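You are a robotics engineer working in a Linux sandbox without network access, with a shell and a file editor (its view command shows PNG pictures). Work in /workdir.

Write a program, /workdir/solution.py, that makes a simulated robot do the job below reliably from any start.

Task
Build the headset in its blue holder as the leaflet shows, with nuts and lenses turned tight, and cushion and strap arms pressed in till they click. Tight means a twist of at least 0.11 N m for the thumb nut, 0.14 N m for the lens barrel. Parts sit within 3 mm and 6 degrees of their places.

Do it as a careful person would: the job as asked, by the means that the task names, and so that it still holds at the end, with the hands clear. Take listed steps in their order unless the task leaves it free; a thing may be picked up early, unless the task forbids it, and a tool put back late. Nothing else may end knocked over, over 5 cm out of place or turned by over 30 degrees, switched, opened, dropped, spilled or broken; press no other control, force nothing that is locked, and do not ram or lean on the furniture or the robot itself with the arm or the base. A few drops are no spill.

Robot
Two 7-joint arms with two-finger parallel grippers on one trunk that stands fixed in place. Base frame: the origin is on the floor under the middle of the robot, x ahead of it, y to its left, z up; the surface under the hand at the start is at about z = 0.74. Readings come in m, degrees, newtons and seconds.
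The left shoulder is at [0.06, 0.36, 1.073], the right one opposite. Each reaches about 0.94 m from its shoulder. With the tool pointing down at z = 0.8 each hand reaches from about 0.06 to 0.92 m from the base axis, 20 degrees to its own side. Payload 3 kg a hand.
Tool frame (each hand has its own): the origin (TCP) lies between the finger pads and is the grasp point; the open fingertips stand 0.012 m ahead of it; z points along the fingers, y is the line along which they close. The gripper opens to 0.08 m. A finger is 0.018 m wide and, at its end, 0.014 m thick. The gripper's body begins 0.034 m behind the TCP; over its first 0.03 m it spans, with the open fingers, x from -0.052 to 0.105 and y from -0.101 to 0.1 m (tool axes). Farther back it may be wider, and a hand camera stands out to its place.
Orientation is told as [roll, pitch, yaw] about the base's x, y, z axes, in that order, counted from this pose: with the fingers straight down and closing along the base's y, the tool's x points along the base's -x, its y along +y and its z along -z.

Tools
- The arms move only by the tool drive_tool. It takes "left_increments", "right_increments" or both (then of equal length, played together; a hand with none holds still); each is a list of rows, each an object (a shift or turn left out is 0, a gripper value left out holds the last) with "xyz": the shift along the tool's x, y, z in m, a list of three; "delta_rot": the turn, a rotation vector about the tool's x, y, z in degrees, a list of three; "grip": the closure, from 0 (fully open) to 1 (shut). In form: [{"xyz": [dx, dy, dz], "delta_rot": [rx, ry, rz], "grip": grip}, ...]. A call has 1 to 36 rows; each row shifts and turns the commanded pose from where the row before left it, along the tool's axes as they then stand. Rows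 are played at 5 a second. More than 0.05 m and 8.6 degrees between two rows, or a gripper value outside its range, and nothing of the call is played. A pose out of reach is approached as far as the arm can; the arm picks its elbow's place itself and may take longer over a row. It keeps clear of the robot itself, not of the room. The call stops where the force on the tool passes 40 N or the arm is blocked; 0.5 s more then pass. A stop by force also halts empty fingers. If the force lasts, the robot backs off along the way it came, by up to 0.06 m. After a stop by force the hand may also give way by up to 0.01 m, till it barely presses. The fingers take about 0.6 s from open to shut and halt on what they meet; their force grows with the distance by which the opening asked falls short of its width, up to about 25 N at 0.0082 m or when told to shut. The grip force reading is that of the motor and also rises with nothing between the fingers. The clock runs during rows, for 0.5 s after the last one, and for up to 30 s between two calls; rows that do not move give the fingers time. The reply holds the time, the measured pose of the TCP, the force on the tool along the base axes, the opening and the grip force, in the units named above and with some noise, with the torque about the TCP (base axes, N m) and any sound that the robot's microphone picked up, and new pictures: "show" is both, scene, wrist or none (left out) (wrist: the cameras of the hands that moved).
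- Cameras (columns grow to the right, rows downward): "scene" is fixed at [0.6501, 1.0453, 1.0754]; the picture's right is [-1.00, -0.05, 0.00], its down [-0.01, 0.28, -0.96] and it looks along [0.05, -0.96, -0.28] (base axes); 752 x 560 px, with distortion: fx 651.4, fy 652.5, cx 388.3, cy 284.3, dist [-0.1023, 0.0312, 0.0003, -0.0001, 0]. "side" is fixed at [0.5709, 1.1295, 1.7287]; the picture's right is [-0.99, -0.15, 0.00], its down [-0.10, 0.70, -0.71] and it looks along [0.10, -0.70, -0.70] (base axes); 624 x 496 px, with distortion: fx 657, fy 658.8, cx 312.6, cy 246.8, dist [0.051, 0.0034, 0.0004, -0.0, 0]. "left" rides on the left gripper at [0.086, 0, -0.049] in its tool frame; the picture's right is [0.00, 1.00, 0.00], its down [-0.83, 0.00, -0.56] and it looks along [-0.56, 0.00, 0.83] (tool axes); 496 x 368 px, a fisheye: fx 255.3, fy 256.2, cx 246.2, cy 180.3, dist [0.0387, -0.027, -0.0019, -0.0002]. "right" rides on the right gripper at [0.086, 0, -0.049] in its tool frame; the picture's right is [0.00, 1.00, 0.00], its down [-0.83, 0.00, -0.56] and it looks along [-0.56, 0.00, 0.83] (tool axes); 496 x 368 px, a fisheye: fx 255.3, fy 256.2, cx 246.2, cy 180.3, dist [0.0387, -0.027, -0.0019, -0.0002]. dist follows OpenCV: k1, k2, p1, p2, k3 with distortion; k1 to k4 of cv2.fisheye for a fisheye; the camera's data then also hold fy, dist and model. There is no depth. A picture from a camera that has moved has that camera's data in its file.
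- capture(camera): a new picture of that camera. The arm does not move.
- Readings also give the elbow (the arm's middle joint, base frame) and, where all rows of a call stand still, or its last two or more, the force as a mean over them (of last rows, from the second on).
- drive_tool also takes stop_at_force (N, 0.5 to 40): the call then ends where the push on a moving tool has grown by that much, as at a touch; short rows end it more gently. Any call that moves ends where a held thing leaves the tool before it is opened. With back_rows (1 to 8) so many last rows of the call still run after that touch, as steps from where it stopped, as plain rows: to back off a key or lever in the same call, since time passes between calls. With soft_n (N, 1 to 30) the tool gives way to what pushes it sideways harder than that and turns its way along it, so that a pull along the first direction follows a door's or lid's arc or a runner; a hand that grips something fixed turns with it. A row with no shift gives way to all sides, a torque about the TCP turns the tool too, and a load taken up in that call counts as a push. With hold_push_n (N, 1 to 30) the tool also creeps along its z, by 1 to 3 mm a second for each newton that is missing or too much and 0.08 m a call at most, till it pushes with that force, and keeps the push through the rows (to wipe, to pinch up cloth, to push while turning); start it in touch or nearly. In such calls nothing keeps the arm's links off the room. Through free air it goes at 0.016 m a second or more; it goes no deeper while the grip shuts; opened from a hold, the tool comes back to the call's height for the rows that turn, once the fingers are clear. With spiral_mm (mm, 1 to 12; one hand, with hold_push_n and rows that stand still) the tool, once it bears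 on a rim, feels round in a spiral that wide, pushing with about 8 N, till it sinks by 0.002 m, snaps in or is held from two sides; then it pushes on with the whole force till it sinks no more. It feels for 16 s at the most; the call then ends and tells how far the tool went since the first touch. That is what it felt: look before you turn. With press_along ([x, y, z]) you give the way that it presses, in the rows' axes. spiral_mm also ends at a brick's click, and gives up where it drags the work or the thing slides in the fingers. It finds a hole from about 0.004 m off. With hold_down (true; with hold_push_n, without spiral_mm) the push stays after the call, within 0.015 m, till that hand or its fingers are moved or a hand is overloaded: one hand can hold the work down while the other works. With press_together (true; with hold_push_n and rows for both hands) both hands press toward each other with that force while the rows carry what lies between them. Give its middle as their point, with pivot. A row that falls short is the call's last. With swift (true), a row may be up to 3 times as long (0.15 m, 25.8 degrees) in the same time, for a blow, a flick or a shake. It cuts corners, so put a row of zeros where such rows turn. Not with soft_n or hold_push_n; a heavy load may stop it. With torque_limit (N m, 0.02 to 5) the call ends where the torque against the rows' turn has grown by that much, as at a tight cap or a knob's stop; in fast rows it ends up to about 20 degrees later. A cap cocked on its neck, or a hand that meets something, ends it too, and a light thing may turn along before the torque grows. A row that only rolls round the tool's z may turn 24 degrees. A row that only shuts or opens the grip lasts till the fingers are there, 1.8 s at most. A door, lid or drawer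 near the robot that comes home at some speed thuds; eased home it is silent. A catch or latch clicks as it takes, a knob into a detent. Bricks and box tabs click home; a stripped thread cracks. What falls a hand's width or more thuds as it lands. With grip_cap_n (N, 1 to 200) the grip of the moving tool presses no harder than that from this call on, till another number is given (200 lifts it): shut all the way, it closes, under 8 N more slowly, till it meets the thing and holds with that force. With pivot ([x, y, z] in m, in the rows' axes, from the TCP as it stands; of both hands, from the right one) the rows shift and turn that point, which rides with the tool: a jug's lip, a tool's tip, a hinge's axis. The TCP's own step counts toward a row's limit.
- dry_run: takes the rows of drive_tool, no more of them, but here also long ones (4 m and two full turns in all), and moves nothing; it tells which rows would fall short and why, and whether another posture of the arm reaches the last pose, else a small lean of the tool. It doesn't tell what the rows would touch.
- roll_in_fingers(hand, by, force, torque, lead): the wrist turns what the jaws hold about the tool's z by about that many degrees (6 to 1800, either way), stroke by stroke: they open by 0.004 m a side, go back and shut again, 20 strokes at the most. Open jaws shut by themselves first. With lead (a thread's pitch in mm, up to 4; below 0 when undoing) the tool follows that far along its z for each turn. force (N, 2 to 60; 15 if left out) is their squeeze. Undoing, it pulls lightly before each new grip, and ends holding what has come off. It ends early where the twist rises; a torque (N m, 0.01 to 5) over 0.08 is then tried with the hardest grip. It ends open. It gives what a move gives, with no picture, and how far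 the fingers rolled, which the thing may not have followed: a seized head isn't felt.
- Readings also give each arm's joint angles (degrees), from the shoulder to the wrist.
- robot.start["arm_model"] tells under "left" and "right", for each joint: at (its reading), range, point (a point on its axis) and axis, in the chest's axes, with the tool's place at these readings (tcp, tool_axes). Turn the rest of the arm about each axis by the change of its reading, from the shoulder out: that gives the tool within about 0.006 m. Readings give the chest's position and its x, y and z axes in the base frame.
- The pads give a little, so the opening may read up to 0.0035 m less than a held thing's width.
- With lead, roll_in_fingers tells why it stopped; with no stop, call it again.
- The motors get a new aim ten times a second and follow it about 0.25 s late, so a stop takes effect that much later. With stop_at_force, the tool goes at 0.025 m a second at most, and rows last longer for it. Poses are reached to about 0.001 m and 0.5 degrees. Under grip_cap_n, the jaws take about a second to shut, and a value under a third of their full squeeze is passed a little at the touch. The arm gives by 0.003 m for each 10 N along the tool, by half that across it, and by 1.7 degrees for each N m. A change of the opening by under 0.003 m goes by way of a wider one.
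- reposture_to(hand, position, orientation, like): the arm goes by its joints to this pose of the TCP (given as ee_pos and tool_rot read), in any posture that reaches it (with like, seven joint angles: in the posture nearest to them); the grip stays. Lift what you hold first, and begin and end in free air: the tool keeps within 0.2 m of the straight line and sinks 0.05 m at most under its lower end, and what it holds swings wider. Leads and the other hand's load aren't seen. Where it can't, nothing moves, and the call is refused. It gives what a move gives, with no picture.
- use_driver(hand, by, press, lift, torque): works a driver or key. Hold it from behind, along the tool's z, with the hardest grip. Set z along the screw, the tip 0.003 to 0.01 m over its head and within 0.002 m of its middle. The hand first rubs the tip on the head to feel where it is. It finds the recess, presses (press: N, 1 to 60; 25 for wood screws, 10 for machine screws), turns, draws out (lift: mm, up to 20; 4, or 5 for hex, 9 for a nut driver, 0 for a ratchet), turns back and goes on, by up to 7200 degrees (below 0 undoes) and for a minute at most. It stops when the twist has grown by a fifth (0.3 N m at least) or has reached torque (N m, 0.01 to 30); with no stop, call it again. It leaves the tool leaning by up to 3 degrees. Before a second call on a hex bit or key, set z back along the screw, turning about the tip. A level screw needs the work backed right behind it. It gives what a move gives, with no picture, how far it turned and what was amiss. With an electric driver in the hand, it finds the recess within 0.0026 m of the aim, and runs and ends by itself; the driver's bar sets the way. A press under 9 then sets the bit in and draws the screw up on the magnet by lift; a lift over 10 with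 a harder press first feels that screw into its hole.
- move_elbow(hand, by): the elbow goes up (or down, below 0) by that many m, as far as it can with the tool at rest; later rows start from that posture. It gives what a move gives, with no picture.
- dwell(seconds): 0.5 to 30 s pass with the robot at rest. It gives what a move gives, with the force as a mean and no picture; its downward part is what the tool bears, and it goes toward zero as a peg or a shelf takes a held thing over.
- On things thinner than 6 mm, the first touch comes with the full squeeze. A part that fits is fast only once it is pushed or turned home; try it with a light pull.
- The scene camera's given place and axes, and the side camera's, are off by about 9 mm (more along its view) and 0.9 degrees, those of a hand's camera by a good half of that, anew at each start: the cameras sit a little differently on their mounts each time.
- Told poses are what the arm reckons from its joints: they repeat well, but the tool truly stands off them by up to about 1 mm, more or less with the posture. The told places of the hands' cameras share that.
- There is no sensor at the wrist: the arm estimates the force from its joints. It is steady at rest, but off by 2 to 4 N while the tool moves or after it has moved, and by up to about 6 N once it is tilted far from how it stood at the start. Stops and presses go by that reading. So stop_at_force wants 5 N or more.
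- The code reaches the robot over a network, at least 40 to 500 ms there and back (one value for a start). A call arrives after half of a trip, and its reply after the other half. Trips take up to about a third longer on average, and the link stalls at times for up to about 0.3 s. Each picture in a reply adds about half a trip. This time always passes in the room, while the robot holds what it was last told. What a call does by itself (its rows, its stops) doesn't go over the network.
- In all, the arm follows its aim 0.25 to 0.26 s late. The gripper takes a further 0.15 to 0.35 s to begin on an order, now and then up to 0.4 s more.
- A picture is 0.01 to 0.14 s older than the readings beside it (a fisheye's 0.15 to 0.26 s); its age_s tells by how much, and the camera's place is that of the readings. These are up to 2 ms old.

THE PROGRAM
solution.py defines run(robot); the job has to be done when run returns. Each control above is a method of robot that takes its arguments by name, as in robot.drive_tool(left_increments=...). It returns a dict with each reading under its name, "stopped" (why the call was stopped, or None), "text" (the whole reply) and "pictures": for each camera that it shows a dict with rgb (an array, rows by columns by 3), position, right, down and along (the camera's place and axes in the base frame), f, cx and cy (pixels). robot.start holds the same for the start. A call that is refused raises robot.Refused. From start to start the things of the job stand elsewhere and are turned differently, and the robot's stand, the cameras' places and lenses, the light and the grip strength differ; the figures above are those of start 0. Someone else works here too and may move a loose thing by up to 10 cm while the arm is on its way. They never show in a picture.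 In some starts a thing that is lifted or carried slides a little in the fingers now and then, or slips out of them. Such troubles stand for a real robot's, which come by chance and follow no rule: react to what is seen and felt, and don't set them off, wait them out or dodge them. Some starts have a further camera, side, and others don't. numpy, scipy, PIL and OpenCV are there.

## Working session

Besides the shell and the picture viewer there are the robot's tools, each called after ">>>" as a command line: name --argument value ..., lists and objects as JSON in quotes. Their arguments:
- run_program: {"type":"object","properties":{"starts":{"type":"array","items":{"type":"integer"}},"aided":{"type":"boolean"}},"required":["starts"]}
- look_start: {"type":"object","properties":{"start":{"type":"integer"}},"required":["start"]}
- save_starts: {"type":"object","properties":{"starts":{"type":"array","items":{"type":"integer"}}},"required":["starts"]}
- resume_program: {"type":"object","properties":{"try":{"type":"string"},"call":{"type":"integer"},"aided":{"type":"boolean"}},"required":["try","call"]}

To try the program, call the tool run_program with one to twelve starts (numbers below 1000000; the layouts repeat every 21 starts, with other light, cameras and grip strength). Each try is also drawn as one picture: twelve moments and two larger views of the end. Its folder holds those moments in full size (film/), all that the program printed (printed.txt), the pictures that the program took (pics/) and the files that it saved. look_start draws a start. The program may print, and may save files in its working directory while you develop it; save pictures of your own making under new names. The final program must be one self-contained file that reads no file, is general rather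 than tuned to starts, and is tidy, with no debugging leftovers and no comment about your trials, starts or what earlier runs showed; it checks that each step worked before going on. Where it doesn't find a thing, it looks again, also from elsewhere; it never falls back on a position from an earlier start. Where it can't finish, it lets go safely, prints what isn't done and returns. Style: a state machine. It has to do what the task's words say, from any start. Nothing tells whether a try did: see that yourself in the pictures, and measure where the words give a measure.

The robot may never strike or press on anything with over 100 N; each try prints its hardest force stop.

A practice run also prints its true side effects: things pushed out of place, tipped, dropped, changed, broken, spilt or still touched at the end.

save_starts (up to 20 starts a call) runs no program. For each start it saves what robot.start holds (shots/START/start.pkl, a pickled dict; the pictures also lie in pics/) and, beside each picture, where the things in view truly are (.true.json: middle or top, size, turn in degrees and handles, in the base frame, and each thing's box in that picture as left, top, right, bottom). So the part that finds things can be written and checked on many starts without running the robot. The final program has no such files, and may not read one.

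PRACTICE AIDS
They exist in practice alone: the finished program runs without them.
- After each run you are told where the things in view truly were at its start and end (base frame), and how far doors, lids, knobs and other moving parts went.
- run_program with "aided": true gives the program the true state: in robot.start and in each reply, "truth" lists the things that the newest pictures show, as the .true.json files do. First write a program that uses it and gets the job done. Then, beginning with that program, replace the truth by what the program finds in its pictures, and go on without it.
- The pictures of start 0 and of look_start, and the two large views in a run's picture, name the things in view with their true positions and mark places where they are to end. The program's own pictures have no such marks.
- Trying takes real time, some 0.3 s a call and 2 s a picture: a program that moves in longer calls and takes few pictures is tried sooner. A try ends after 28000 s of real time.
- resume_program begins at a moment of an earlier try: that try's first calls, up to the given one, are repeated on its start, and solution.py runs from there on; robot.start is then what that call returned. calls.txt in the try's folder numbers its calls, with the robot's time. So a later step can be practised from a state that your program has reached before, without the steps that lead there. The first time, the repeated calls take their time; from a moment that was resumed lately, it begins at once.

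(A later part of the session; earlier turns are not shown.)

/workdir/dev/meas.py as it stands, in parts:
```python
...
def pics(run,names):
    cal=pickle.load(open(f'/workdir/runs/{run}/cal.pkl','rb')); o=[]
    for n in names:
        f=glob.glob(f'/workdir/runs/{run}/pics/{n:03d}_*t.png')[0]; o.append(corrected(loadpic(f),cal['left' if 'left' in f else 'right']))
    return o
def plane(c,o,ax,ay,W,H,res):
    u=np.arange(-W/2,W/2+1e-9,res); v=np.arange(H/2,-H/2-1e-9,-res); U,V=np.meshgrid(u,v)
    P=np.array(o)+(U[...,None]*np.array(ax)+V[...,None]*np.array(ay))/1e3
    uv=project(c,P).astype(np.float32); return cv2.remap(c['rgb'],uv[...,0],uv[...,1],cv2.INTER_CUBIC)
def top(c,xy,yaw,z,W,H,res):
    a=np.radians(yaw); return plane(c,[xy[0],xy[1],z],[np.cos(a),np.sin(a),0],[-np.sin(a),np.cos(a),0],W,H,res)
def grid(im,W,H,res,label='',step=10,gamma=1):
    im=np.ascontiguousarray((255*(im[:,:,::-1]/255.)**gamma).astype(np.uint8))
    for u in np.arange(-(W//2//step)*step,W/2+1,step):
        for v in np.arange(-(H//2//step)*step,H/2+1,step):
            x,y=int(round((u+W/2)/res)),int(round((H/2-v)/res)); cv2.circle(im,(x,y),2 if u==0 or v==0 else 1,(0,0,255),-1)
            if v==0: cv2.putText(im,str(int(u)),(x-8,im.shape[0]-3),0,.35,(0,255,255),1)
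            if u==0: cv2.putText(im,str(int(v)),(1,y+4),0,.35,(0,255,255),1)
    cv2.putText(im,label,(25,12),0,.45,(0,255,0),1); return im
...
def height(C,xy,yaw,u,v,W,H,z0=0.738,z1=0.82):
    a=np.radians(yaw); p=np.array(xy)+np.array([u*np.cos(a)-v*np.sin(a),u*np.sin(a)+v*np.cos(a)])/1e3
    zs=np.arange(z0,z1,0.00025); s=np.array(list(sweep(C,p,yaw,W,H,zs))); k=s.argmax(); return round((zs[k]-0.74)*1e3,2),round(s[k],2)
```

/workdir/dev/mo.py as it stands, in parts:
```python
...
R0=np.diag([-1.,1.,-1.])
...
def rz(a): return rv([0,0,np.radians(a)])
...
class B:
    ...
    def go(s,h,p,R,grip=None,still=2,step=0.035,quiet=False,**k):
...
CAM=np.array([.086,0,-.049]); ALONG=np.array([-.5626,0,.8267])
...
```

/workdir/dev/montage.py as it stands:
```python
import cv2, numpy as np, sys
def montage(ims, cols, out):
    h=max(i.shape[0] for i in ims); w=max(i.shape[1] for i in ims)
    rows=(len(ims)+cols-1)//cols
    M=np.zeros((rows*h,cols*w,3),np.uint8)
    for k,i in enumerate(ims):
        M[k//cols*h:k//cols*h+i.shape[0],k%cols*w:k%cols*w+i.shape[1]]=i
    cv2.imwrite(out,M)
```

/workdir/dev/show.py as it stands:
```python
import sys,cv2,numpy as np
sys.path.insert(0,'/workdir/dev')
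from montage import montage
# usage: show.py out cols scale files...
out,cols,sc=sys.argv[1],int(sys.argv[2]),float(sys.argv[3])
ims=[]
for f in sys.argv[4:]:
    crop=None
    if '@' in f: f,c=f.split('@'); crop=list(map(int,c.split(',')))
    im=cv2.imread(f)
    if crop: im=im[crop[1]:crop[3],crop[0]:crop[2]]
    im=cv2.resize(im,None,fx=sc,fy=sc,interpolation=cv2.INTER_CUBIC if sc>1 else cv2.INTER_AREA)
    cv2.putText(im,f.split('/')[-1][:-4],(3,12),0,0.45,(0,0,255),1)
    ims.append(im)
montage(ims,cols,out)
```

View /workdir/v/a.png

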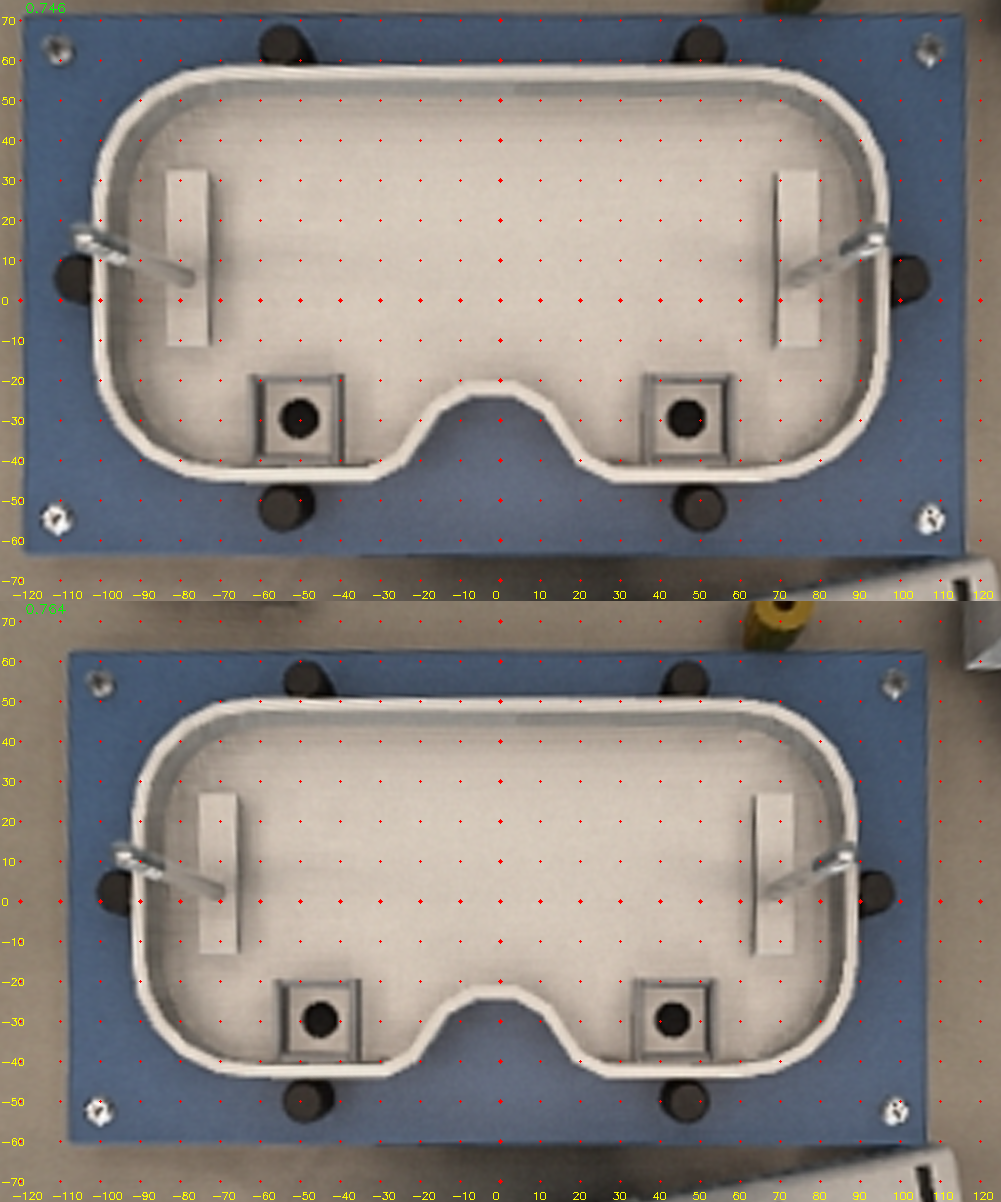

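```bash
cd /workdir; python3 -c "
import sys; sys.path.insert(0,'dev')
from meas import *
C=pics('005_start0',[2,4,5,7,8,10,11,13])
xy=(0.7605,0.100); yaw=-90
for n,a in dict(screw=(108,-58,12,12),screw2=(-108,-58,12,12),platecorner=(114,-64,14,14),platefront=(0,-66,40,10),rim=(0,-25,30,10),rimback=(0,47,40,8),rimside=(90,-10,8,20),peg=(50,-53,12,10),hole=(47,-33,11,11),hole2=(-47,-33,11,11),pocket=(47,-23,26,6),ledge=(72,22,14,10),ledge2=(-72,-14,14,8)).items(): print(n,height(C,xy,yaw,*a,z1=0.77))
ims=[grid(np.median([top(c,xy,yaw,z,250,150,.25) for c in C],0),250,150,.25,str(z)) for z in (0.760,)]
# side views of studs
for c in C[:1]+C[4:5]:
    pass
montage(ims,1,'v/a.png')
"
```

```text
screw (np.float64(20.5), np.float64(nan))
screw2 (np.float64(8.5), np.float64(0.85))
platecorner (np.float64(-2.0), np.float64(nan))
platefront (np.float64(3.25), np.float64(0.77))
rim (np.float64(21.0), np.float64(0.95))
rimback (np.float64(21.0), np.float64(0.96))
rimside (np.float64(20.25), np.float64(0.9))
peg (np.float64(21.25), np.float64(0.91))
hole (np.float64(11.0), np.float64(0.77))
hole2 (np.float64(11.25), np.float64(0.58))
pocket (np.float64(10.75), np.float64(0.75))
ledge (np.float64(13.25), np.float64(0.92))
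ledge2 (np.float64(14.5), np.float64(0.89))/workdir/dev/meas.py:28: RuntimeWarning: invalid value encountered in divide
  g=cv2.cvtColor(top(c,xy,yaw,z,W,H,.25),cv2.COLOR_RGB2GRAY).astype(np.float32); g=cv2.GaussianBlur(g,(0,0),1.5)-cv2.GaussianBlur(g,(0,0),5); G.append(g/np.linalg.norm(g))
```

```bash
cd /workdir; cat > solution.py <<'E'
import sys; sys.path.insert(0,'/workdir/dev')
from mo import *
def look(P,d,up,D):
    """camera looks along d at P from distance D; picture's 'down' is toward up"""
    d=np.array(d,float); d/=np.linalg.norm(d); dn=np.array(up,float); dn-=d*(dn@d); dn/=np.linalg.norm(dn); r=np.cross(dn,d)
    M=np.stack([[0,1,0],[-.8267,0,-.5626],[-.5626,0,.8267]],1)
    R=np.stack([r,dn,d],1)@M.T
    return np.array(P)-D*d-R@CAM,R
def run(robot):
    b=B(robot)
    G=np.array([0.6,-0.12,1.02])
    b.go('right',G,R0,still=4)
    # left camera on the upper side, looking toward -y
    p,R=look(G+[0,0,0.04],[0,-1,0],[0,0,-1],0.30)
    b.go('left',[0.55,0.3,1.05],rz(-90)@R0)
    p,R=look(G+[0,0,0.03],[0,-1,0],[0,0,1],0.32)
    b.go('left',p,R,still=4,show='wrist')
    for yaw,g in [(45,0),(90,0),(135,0),(180,0),(-90,0),(-90,0.6),(-90,1),(0,1)]:
        b.go('right',G,rz(yaw)@R0,grip=g,still=6)
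        print(b.last['right_ee_pos'],b.last['right_tool_rot'],b.last['right_width'])
        robot.capture(camera='left')
        if g>0: robot.capture(camera='right')
    b.go('right',[0.45,-0.4,1.05],R0,grip=0)
    b.go('left',[0.6,0.2,1.0],R0)
    # leaflet
    for P in ([1.07,0.2,0.9],[1.07,0.02,0.9],[1.02,0.2,0.82],[1.02,0.05,0.82]):
        p,R=look(P,[0.85,-0.1,-0.5],[0,0,1],0.21)
        b.go('left',p,R,still=4,show='wrist')
    b.go('left',[0.7,0.2,1.0],R0)
    # holder from low angles
    for d in ([1,0,-0.7],[0.5,-0.8,-0.7],[0,-1,-0.7]):
        p,R=look([0.76,0.1,0.78],d,[0,0,1],0.2)
        b.go('left',p,R,still=4,show='wrist')
    b.go('left',[0.55,0.4,1.05],R0)
    for P,d,D in [([0.836,-0.136,0.77],[0.3,0,-1],0.17),([0.836,-0.136,0.77],[0.5,0.5,-1],0.17),([0.836,-0.136,0.77],[0.0,0.8,-1],0.19),([0.836,-0.2,0.77],[0.1,0.3,-1],0.15),([0.836,-0.1,0.77],[0.3,0.1,-1],0.15),
                  ([0.7,-0.175,0.77],[1,0,-0.7],0.2),([0.7,-0.175,0.77],[0,1,-0.7],0.2),([0.573,-0.287,0.75],[0,1,-0.6],0.15),([0.613,-0.008,0.75],[1,0.4,-0.6],0.14),([0.569,0.094,0.75],[1,0.2,-0.6],0.14)]:
        p,R=look(P,d,[d[0],d[1],1],D)
        b.go('right',p+[0,0,0.05],R,quiet=True)
        b.go('right',p,R,still=4,show='wrist')
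        b.go('right',p+[0,0,0.05],R,quiet=True)
E
```

```text
(no output)
```

>>> run_program --starts '[0]'

```text
start 0: the program ran to its end; ended at 128 s after 64 calls; force stops 0; side effects: none; picture: runs/006_start0/film.png
truly, at the start (base frame, m): main board middle [0.671, 0.337, 0.746], turned -103.0 degrees; flat battery middle [0.632, 0.207, 0.745], turned -32.0 degrees; cooling fan middle [0.72, 0.484, 0.745], turned -41.0 degrees; screen carrier middle [0.821, 0.398, 0.749], turned -97.0 degrees; visor housing middle [0.836, -0.136, 0.757], turned -90.0 degrees; camera module middle [0.576, 0.368, 0.748], turned -146.0 degrees; eye screen middle [0.867, 0.177, 0.745], turned 85.0 degrees; camera module middle [0.529, 0.146, 0.748], turned 84.0 degrees; eye screen middle [0.804, 0.543, 0.745], turned 172.0 degrees; thumb nut middle [0.613, -0.008, 0.748], turned 79.0 degrees; lens barrel middle [0.573, -0.287, 0.751], turned 104.0 degrees; strap arm middle [0.569, 0.094, 0.745], turned 93.0 degrees; thumb nut middle [0.835, 0.025, 0.749], turned -104.0 degrees; lens barrel middle [0.748, -0.367, 0.751], turned -144.0 degrees; strap arm middle [0.67, 0.033, 0.745], turned -85.0 degrees; face cushion middle [0.7, -0.175, 0.767], turned -92.0 degrees
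truly, at the end (base frame, m): main board middle [0.671, 0.337, 0.746], turned -103.0 degrees; flat battery middle [0.632, 0.207, 0.745], turned -32.0 degrees; cooling fan middle [0.72, 0.484, 0.745], turned -41.0 degrees; screen carrier middle [0.821, 0.398, 0.749], turned -97.0 degrees; visor housing middle [0.836, -0.136, 0.757], turned -90.0 degrees; camera module middle [0.576, 0.368, 0.748], turned -146.0 degrees; eye screen middle [0.867, 0.177, 0.745], turned 85.0 degrees; camera module middle [0.529, 0.146, 0.748], turned 84.0 degrees; eye screen middle [0.804, 0.543, 0.745], turned 172.0 degrees; thumb nut middle [0.613, -0.008, 0.748], turned 79.0 degrees; lens barrel middle [0.573, -0.287, 0.751], turned 104.0 degrees; strap arm middle [0.569, 0.094, 0.745], turned 93.0 degrees; thumb nut middle [0.835, 0.025, 0.749], turned -104.0 degrees; lens barrel middle [0.748, -0.367, 0.751], turned -144.0 degrees; strap arm middle [0.67, 0.033, 0.745], turned -85.0 degrees; face cushion middle [0.7, -0.175, 0.767], turned -92.0 degrees
e t 61.9 w 0.0799 F [-1.5, 1.2, 1.2] q [31, 32, -9, 111, -11, 19, 34] rm 0.184 []
left [0.7265 0.1537 0.8812] err [-0.6 -1.3  0.4] [-0.01 -0.01  0.09] None t 65.5 w 0.0799 F [-1.3, 1.2, 2.4] q [-8, 37, 26, 104, -3, 28, -44] rm 0.157 []
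left [0.76   0.1661 0.8794] err [-0.2 -1.3  0. ] [-0.13  0.09  0.26] None t 68.2 w 0.0799 F [-1.5, 1.7, 1.2] q [-16, 49, 35, 87, -7, 47, -77] rm 0.097 []
left [0.55 0.4  1.05] err [-1.1 -1.7 -0.3] [-0.3  0.2  0.1] None t 72.2 w 0.0799 F [-0.7, 0.0, 0.6] q [-26, -9, 21, 131, 4, 57, -7] rm 0.275 []
right [ 0.8544 -0.136   0.8602] err [-67.5 -43.4  72.9] [-0.   -2.84 -0.1 ] None t 76.5 w 0.0799 F [0.5, -1.0, 0.9] q [14, 68, -2, 28, 5, 98, 13] rm -0.082 ['right hand out of reach, approached as far as the arm can: row 1 (row 1: the arm is stretched; short by 0.026 m and 1.0 degrees)']
right [ 0.828  -0.144   0.8614] err [-0.   0.7  0.5] [ 0.05 -0.05  0.1 ] None t 82.0 w 0.0799 F [1.5, -1.8, -0.8] q [14, 64, 4, 49, -4, 67, -28] rm 0.012 []
right [ 0.836  -0.1652  0.8761] err [0.2 1.  0.4] [-0.02  0.   -0.  ] None t 87.9 w 0.0799 F [-0.8, -1.2, 0.7] q [8, 64, 12, 47, -7, 69, -75] rm 0.011 []
right [ 0.8433 -0.1781  0.8414] err [-6.8  8.8 71.3] [15.16 -1.87 12.85] None t 91.5 w 0.0799 F [0.0, -2.0, 1.5] q [12, 71, 6, 28, -6, 83, -69] rm -0.031 ['right hand out of reach, approached as far as the arm can: row 1 (row 1: the arm is stretched; short by 0.015 m and 4.0 degrees)']
right [ 0.8579 -0.0927  0.8414] err [-24.2 -76.1  68.9] [12.58 -8.24 63.35] None t 94.3 w 0.0799 F [-2.0, -0.6, 1.3] q [13, 70, 3, 29, -5, 83, -67] rm -0.098 ['right hand out of reach, approached as far as the arm can: row 1 (row 1: the arm is stretched; short by 0.01 m and 6.0 degrees)']
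right [ 0.6339 -0.175   0.8694] err [-0.6 -0.6 -0.3] [-0.09 -0.13  0.06] None t 101.1 w 0.0799 F [0.0, 1.1, 2.0] q [40, 24, -20, 130, 2, 8, 20] rm 0.267 []
right [ 0.7    -0.2411  0.8694] err [ 0.   0.3 -0.1] [0.13 0.   0.2 ] None t 108.7 w 0.0799 F [-0.1, -1.6, 1.4] q [-2, 32, 10, 106, 23, 42, -101] rm 0.165 []
right [ 0.573  -0.317   0.8188] err [ 0.2  0.1 -0.2] [0.1  0.09 0.14] None t 114.2 w 0.0799 F [0.3, -2.4, 1.5] q [-13, 23, 14, 131, 38, 33, -124] rm 0.288 []
right [ 0.5912 -0.0167  0.8129] err [-1.   0.1  0. ] [ 0.06 -0.15  0.1 ] None t 121.2 w 0.0799 F [-0.6, -0.3, 1.1] q [50, 36, -12, 123, 31, -4, -11] rm 0.243 []
right [0.5475 0.0897 0.8134] err [-1.   0.3  0.1] [-0.18 -0.04  0.4 ] None t 126.5 w 0.0799 F [0.4, -0.7, 1.1] q [80, 45, -34, 114, 31, 10, 17] rm 0.202 []
```

```bash
cd /workdir; P=runs/006_start0/pics; ls $P/*t.png | xargs -n1 basename | tr '\n' ' '; F=($(ls $P/*left.png)); python3 dev/show.py v/a.png 4 1.6 $(for i in 1 2 3 4 6 7 8 9; do echo ${F[$i]}@100,60,400,340; done); python3 dev/show.py v/b.png 2 1.9 ${F[10]} ${F[11]} ${F[12]} ${F[13]}; python3 -c "
import cv2; im=cv2.imread('v/b.png'); cv2.imwrite('v/b.png',im[::-1,::-1])"; head -24 runs/006_start0/printed.txt | cut -c1-150
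```

```text
000_left.png 000_right.png 004_left.png 007_left.png 009_left.png 012_left.png 014_left.png 018_left.png 020_left.png 021_right.png 024_left.png 025_right.png 027_left.png 028_right.png 033_left.png 034_left.png 035_left.png 037_left.png 039_left.png 041_left.png 042_left.png 047_right.png 050_right.png 054_right.png 058_right.png 062_right.png 066_right.png 070_right.png 073_right.png 077_right.png 081_right.png right [ 0.6  -0.12  1.02] err [0.  0.1 0.3] [ 0.   0.  -0.1] None t 1.9 w 0.0799 F [0.8, -0.5, 0.8] q [21, 10, 3, 113, -1, 57, 24] rm 0.193 []
left [0.55 0.3  1.05] err [-0.4 -0.2  0.1] [-0.1  0.1  0.3] None t 5.3 w 0.0799 F [-0.4, 1.3, 1.2] q [11, -8, -4, 131, 0, 57, -82] rm 0.274 []
left [0.6    0.1111 1.0935] err [0.4 0.4 0.4] [ 0.16 -0.06 -0.02] None t 8.2 w 0.0799 F [-2.0, 2.0, 0.2] q [16, 4, -4, 120, 65, 63, -114] rm 0.244 []
right [ 0.6  -0.12  1.02] err [-0.2  0.2  0.4] [ 0.    0.14 -0.1 ] None t 11.4 w 0.0799 F [0.6, 0.3, 1.2] q [17, 10, 7, 113, -1, 57, -20] rm 0.193 []
[0.5998, -0.1198, 1.0204] [0.1, 0.1, 44.9] 0.0799
right [ 0.6  -0.12  1.02] err [-0.3  0.6  0.4] [-0.1  0.1  0.1] None t 14.7 w 0.0799 F [-0.1, -2.2, 0.5] q [14, 10, 10, 113, -2, 57, -64] rm 0.193 []
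[0.5997, -0.1194, 1.0204] [0.1, 0.1, 90.1] 0.0799
right [ 0.6  -0.12  1.02] err [-0.4  0.4  0.4] [-0.21 -0.07  0.1 ] None t 18.0 w 0.0799 F [-0.8, -4.2, 0.3] q [10, 10, 14, 113, -3, 57, -109] rm 0.193
[0.5996, -0.1196, 1.0204] [0.1, 0.2, 135.1] 0.0799
right [ 0.6  -0.12  1.02] err [0.  0.6 0.5] [-0.1  0.  -0.2] None t 21.4 w 0.0799 F [-0.3, -1.2, 0.4] q [7, 11, 18, 113, -4, 57, -153] rm 0.193 []
[0.6, -0.1194, 1.0205] [0.1, 0.0, 179.8] 0.0799
right [ 0.6  -0.12  1.02] err [0.3 0.1 0.2] [0.1 0.  0.2] None t 31.0 w 0.0799 F [-0.4, 0.1, 3.1] q [25, 10, -1, 113, 0, 56, 114] rm 0.193 []
[0.6003, -0.1199, 1.0202] [0.0, 0.1, -89.8] 0.0799
right [ 0.6  -0.12  1.02] err [0.2 0.1 0.2] [0.1 0.  0.2] None t 33.9 w 0.0322 F [0.5, -0.6, 2.7] q [25, 10, -1, 113, 0, 56, 114] rm 0.193 []
[0.6002, -0.1199, 1.0202] [0.0, 0.1, -89.8] 0.0322
right [ 0.6  -0.12  1.02] err [0.2 0.1 0.2] [0.1 0.  0.2] None t 36.9 w 0.0 F [0.0, -1.0, 2.2] q [25, 10, -1, 113, 0, 56, 114] rm 0.193 []
[0.6002, -0.1199, 1.0202] [0.0, 0.1, -89.8] 0.0
right [ 0.6  -0.12  1.02] err [0.  0.5 0.4] [ 0.2  0.2 -0. ] None t 41.7 w 0.0 F [-0.2, -1.4, 1.1] q [19, 10, 6, 113, -1, 57, 25] rm 0.193 []
[0.6, -0.1195, 1.0204] [0.2, 0.2, 0.0] 0.0
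right [ 0.45 -0.4   1.05] err [ 0.6 -0.1  0.3] [0.  0.  0.2] None t 45.2 w 0.0799 F [0.6, -1.6, 1.4] q [6, -26, -12, 148, -6, 58, -1] rm 0.364 []
left [0.6 0.2 1. ] err [-0.3 -0.6  0.1] [ 0.1  0.1 -0. ] None t 50.1 w 0.0799 F [0.2, -0.4, 1.1] q [24, 7, -7, 120, 1, 53, 16] rm 0.225 []
left [0.988  0.2097 0.9987] err [-72.5  -0.8  -1. ] [0.23 4.87 1.49] None t 53.0 w 0.0799 F [-2.2, 2.1, 1.7] q [12, 67, -6, 29, 4, 63, 4] rm -0.056 ['
left [0.988  0.0297 0.9987] err [-72.5 177.   -0.4] [0.22 4.77 1.49] None t 54.0 w 0.0799 F [-1.6, 2.6, 1.8] q [12, 68, -6, 28, 4, 64, 5] rm -0.103 ['
left [0.938  0.2097 0.9187] err [-4.5 -0.2  9.1] [-0.04  0.48  0.07] None t 55.5 w 0.0799 F [-1.7, 1.3, 2.3] q [11, 74, -4, 28, 2, 53, 3] rm -0.003 ['
```

View /workdir/v/a.png

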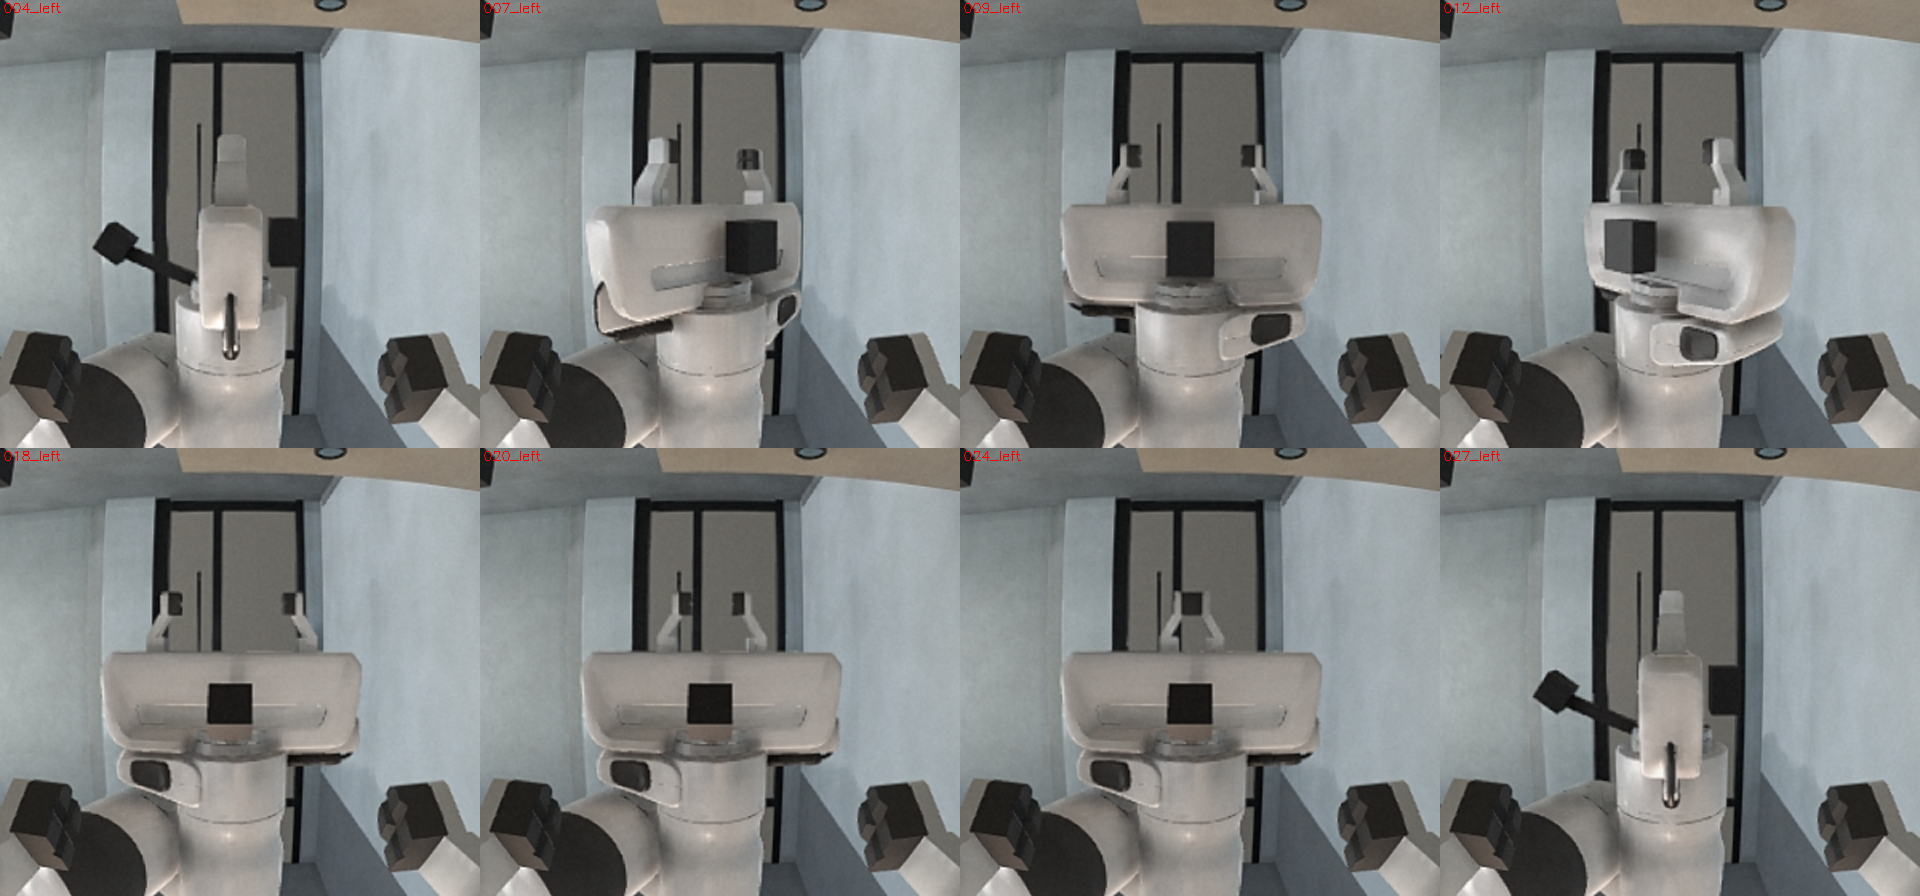

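View /workdir/v/b.png

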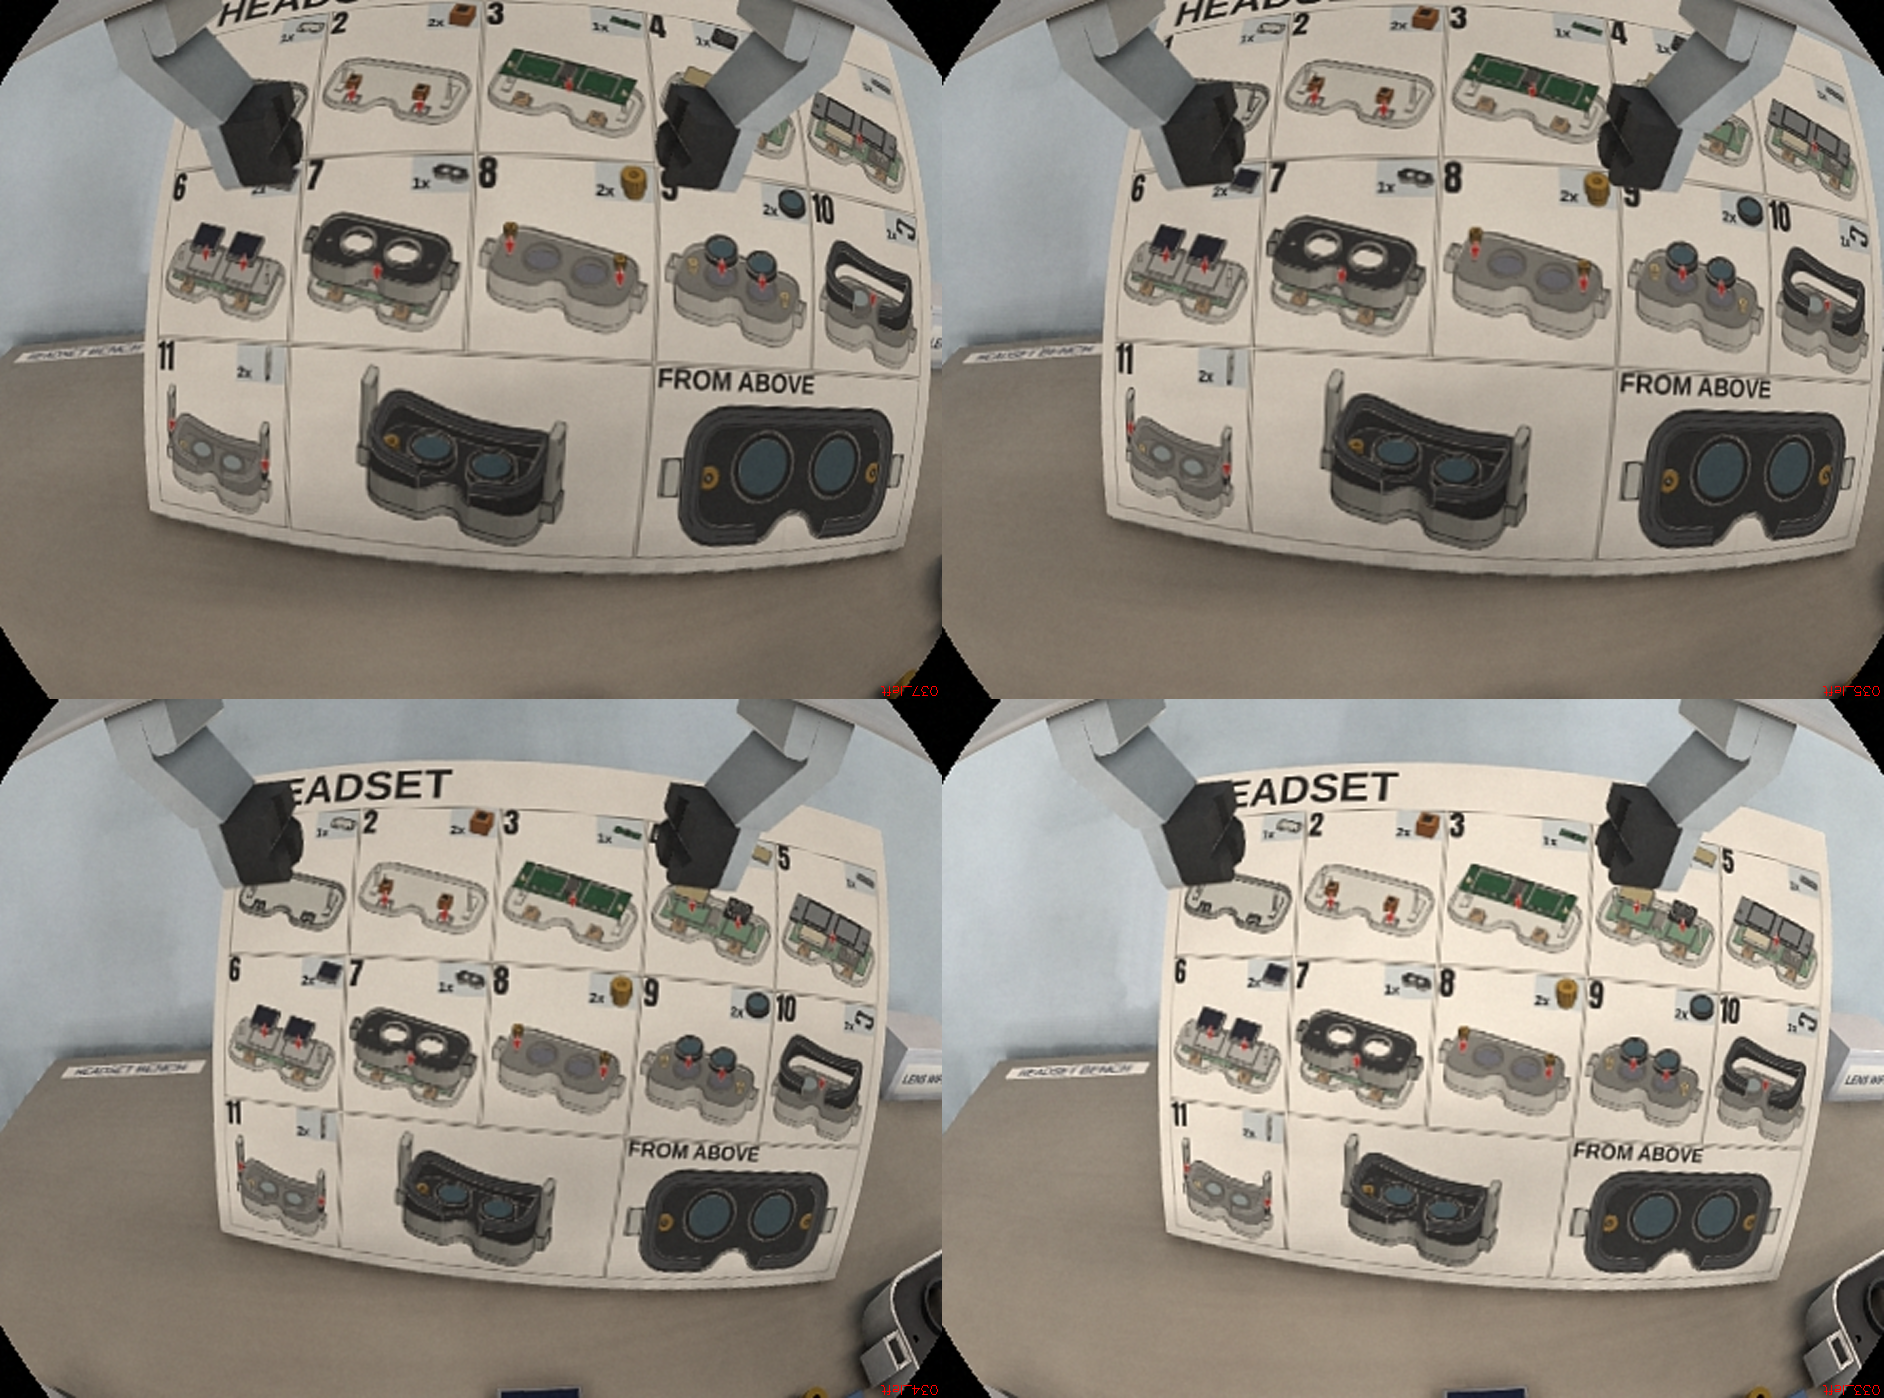

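```bash
cd /workdir; cp runs/005_start0/cal.pkl runs/006_start0/; python3 -c "
import sys; sys.path.insert(0,'dev')
from meas import *
C=pics('006_start0',[4,18,24])
G=np.array([0.6,-0.12,1.0204+.04])
ims=[grid(plane(c,G,[-1,0,0],[0,0,1],240,140,.4),240,140,.4,'TCP at -40') for c in C]
c=pics('006_start0',[39])[0]
ims.append(grid(plane(c,[0.7635,0.100,0.78],[0,-1,0],[0,0,1],240,100,.4),240,100,.4,'0=z40'))
c=pics('006_start0',[62])[0]
ims.append(grid(plane(c,[0.742,-0.175,0.78],[0,-1,0],[0,0,1],240,100,.4),240,100,.4,'cushion back 0=z40'))
ims.append(grid(plane(c,[0.652,-0.175,0.78],[0,-1,0],[0,0,1],240,100,.4),240,100,.4,'cushion front 0=z40'))
montage(ims,3,'v/a.png')
im=cv2.imread('runs/006_start0/pics/037_left.png')[::-1,::-1][180:300,150:350]; cv2.imwrite('v/c.png',cv2.resize(im,None,fx=3,fy=3,interpolation=cv2.INTER_CUBIC))
"; P=runs/006_start0/pics; python3 dev/show.py v/b.png 3 1.6 $P/0{50,54,62,66,70,73,77,81}_right.png@50,20,450,290 $P/041_left.png@50,20,450,290
```

```text
(no output)
```

View /workdir/v/a.png

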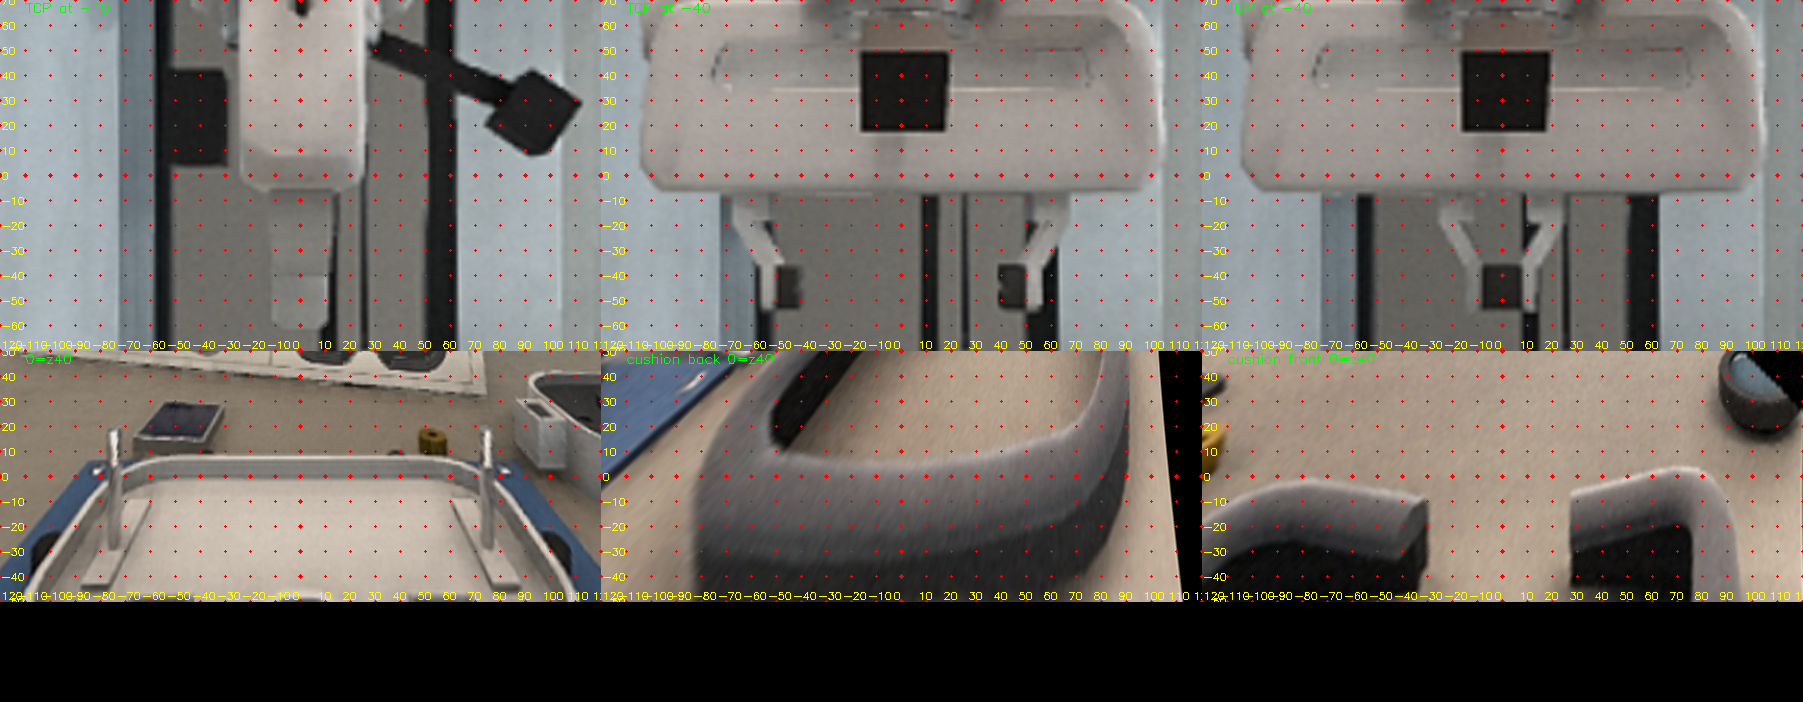

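View /workdir/v/b.png

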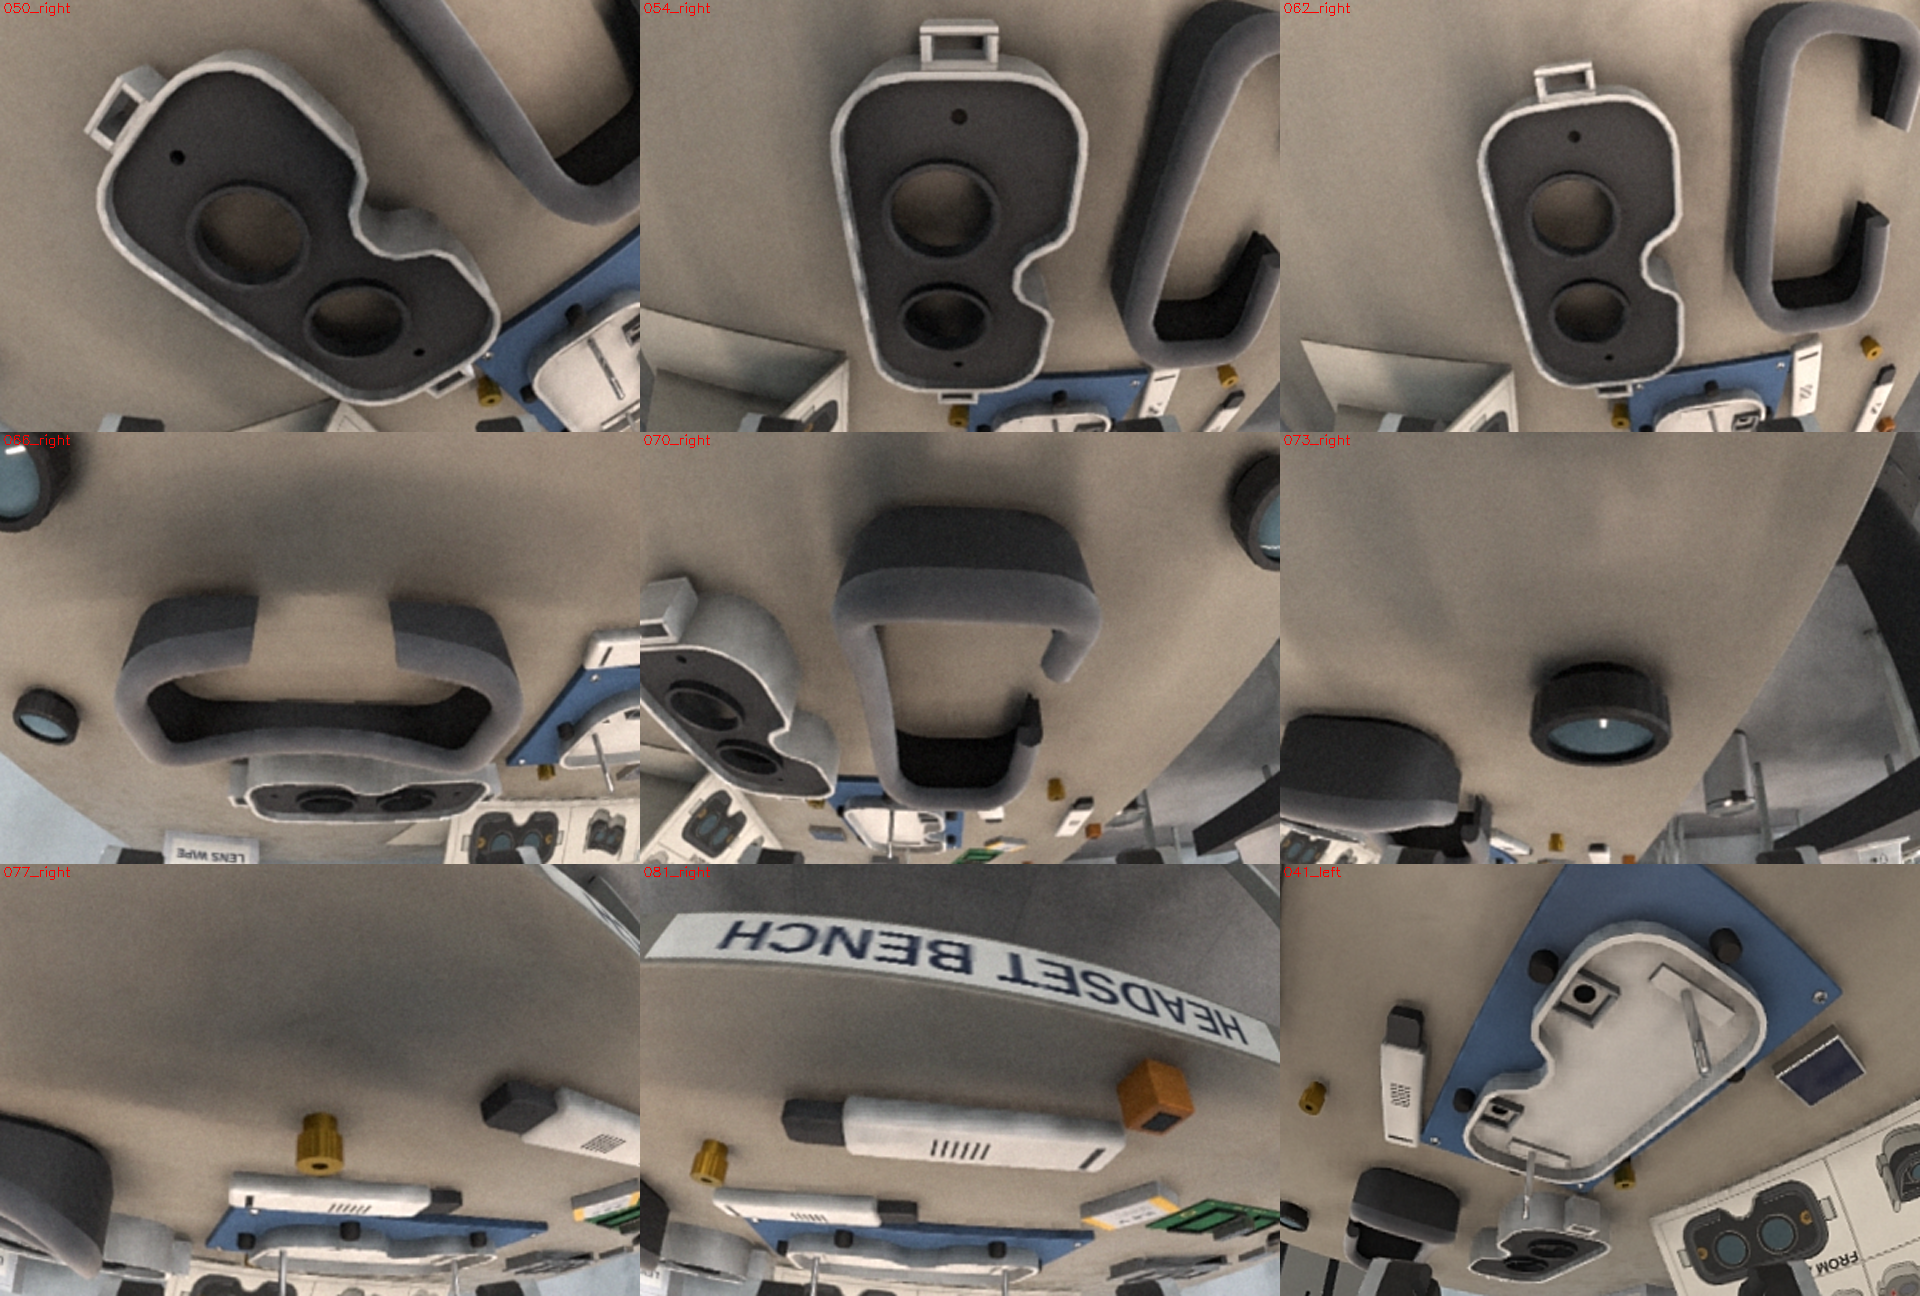

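```bash
cd /workdir
python3 -c "
import sys; sys.path.insert(0,'dev')
from meas import *
import warnings; warnings.simplefilter('ignore')
B=pics('005_start0',[17,19,20,24,59,61]); xy=(0.645,0.397); yaw=-108
print('board',[height(B[:4],xy,yaw,*a,z1=0.76) for a in [(75,-7,10,10),(-75,-7,10,10),(0,0,12,30),(35,21,30,5)]])
ims=[grid(top(B[0],xy,yaw,z,180,70,.2),180,70,.2,str(z),gamma=.7) for z in (0.7425,0.753)]
K=pics('005_start0',[26,28,29,33]); xy=(0.821,0.398); yaw=-97
print('carrier',[height(K,xy,yaw,*a,z1=0.77) for a in [(75,-7,10,10),(-75,-7,10,10),(0,0,22,30),(35,25,30,5),(80,10,4,20)]])
ims+=[grid(top(K[2],xy,yaw,z,180,70,.2),180,70,.2,str(z),gamma=.9) for z in (0.756,0.759)]
H=pics('006_start0',[47,50,54,58,62])+pics('005_start0',[72]); xy=(0.836,-0.136); yaw=-90
print('housing',[height(H,xy,yaw,*a,z1=0.79) for a in [(75,2,10,10),(-75,2,10,10),(0,-25,30,8),(0,47,30,5),(100,0,14,30),(32,0,50,50)]])
ims+=[grid(top(H[5],xy,yaw,z,225,110,.25),225,110,.25,str(z),gamma=.6) for z in (0.774,)]
U=pics('005_start0',[74,76,77,80]); xy=(0.7,-0.175); yaw=-92
ims+=[grid(top(U[2],xy,yaw,z,225,110,.25),225,110,.25,str(z),gamma=.6) for z in (0.785,)]
S=pics('005_start0',[100,101,102,103,106]); xy=(0.569,0.094); yaw=93
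print('strap',[height(S,xy,yaw,*a,z1=0.77) for a in [(0,0,30,20),(-50,0,16,24)]])
ims+=[grid(top(S[1],xy,yaw,z,140,40,.16),140,40,.16,str(z),gamma=1) for z in (0.751,)]
c=pics('006_start0',[81])[0]; a=np.radians(93)
ims+=[grid(plane(c,[.569-.0105,.094,.74],[np.cos(a),np.sin(a),0],[0,0,1],140,40,.16),140,40,.16,'side',gamma=.8)]
montage([np.vstack([ims[0],ims[1]]),np.vstack([ims[2],ims[3]]),np.vstack([ims[4],np.pad(ims[6],((0,0),(0,25),(0,0)))]),np.vstack([ims[5],np.pad(ims[7],((0,0),(0,25),(0,0)))])],2,'v/a.png')
" | sed 's/np.float64//g'
```

```text
board [((2.0), (0.96)), ((-2.0), (nan)), ((12.75), (0.9)), ((4.25), (0.82))]
carrier [((23.5), (nan)), ((13.75), (0.87)), ((18.0), (0.85)), ((3.0), (0.86)), ((22.0), (nan))]
housing [((26.75), (0.93)), ((26.25), (0.9)), ((34.25), (0.94)), ((34.5), (0.93)), ((31.75), (0.89)), ((32.25), (0.68))]
strap [((12.0), (0.98)), ((7.0), (0.8))]
```

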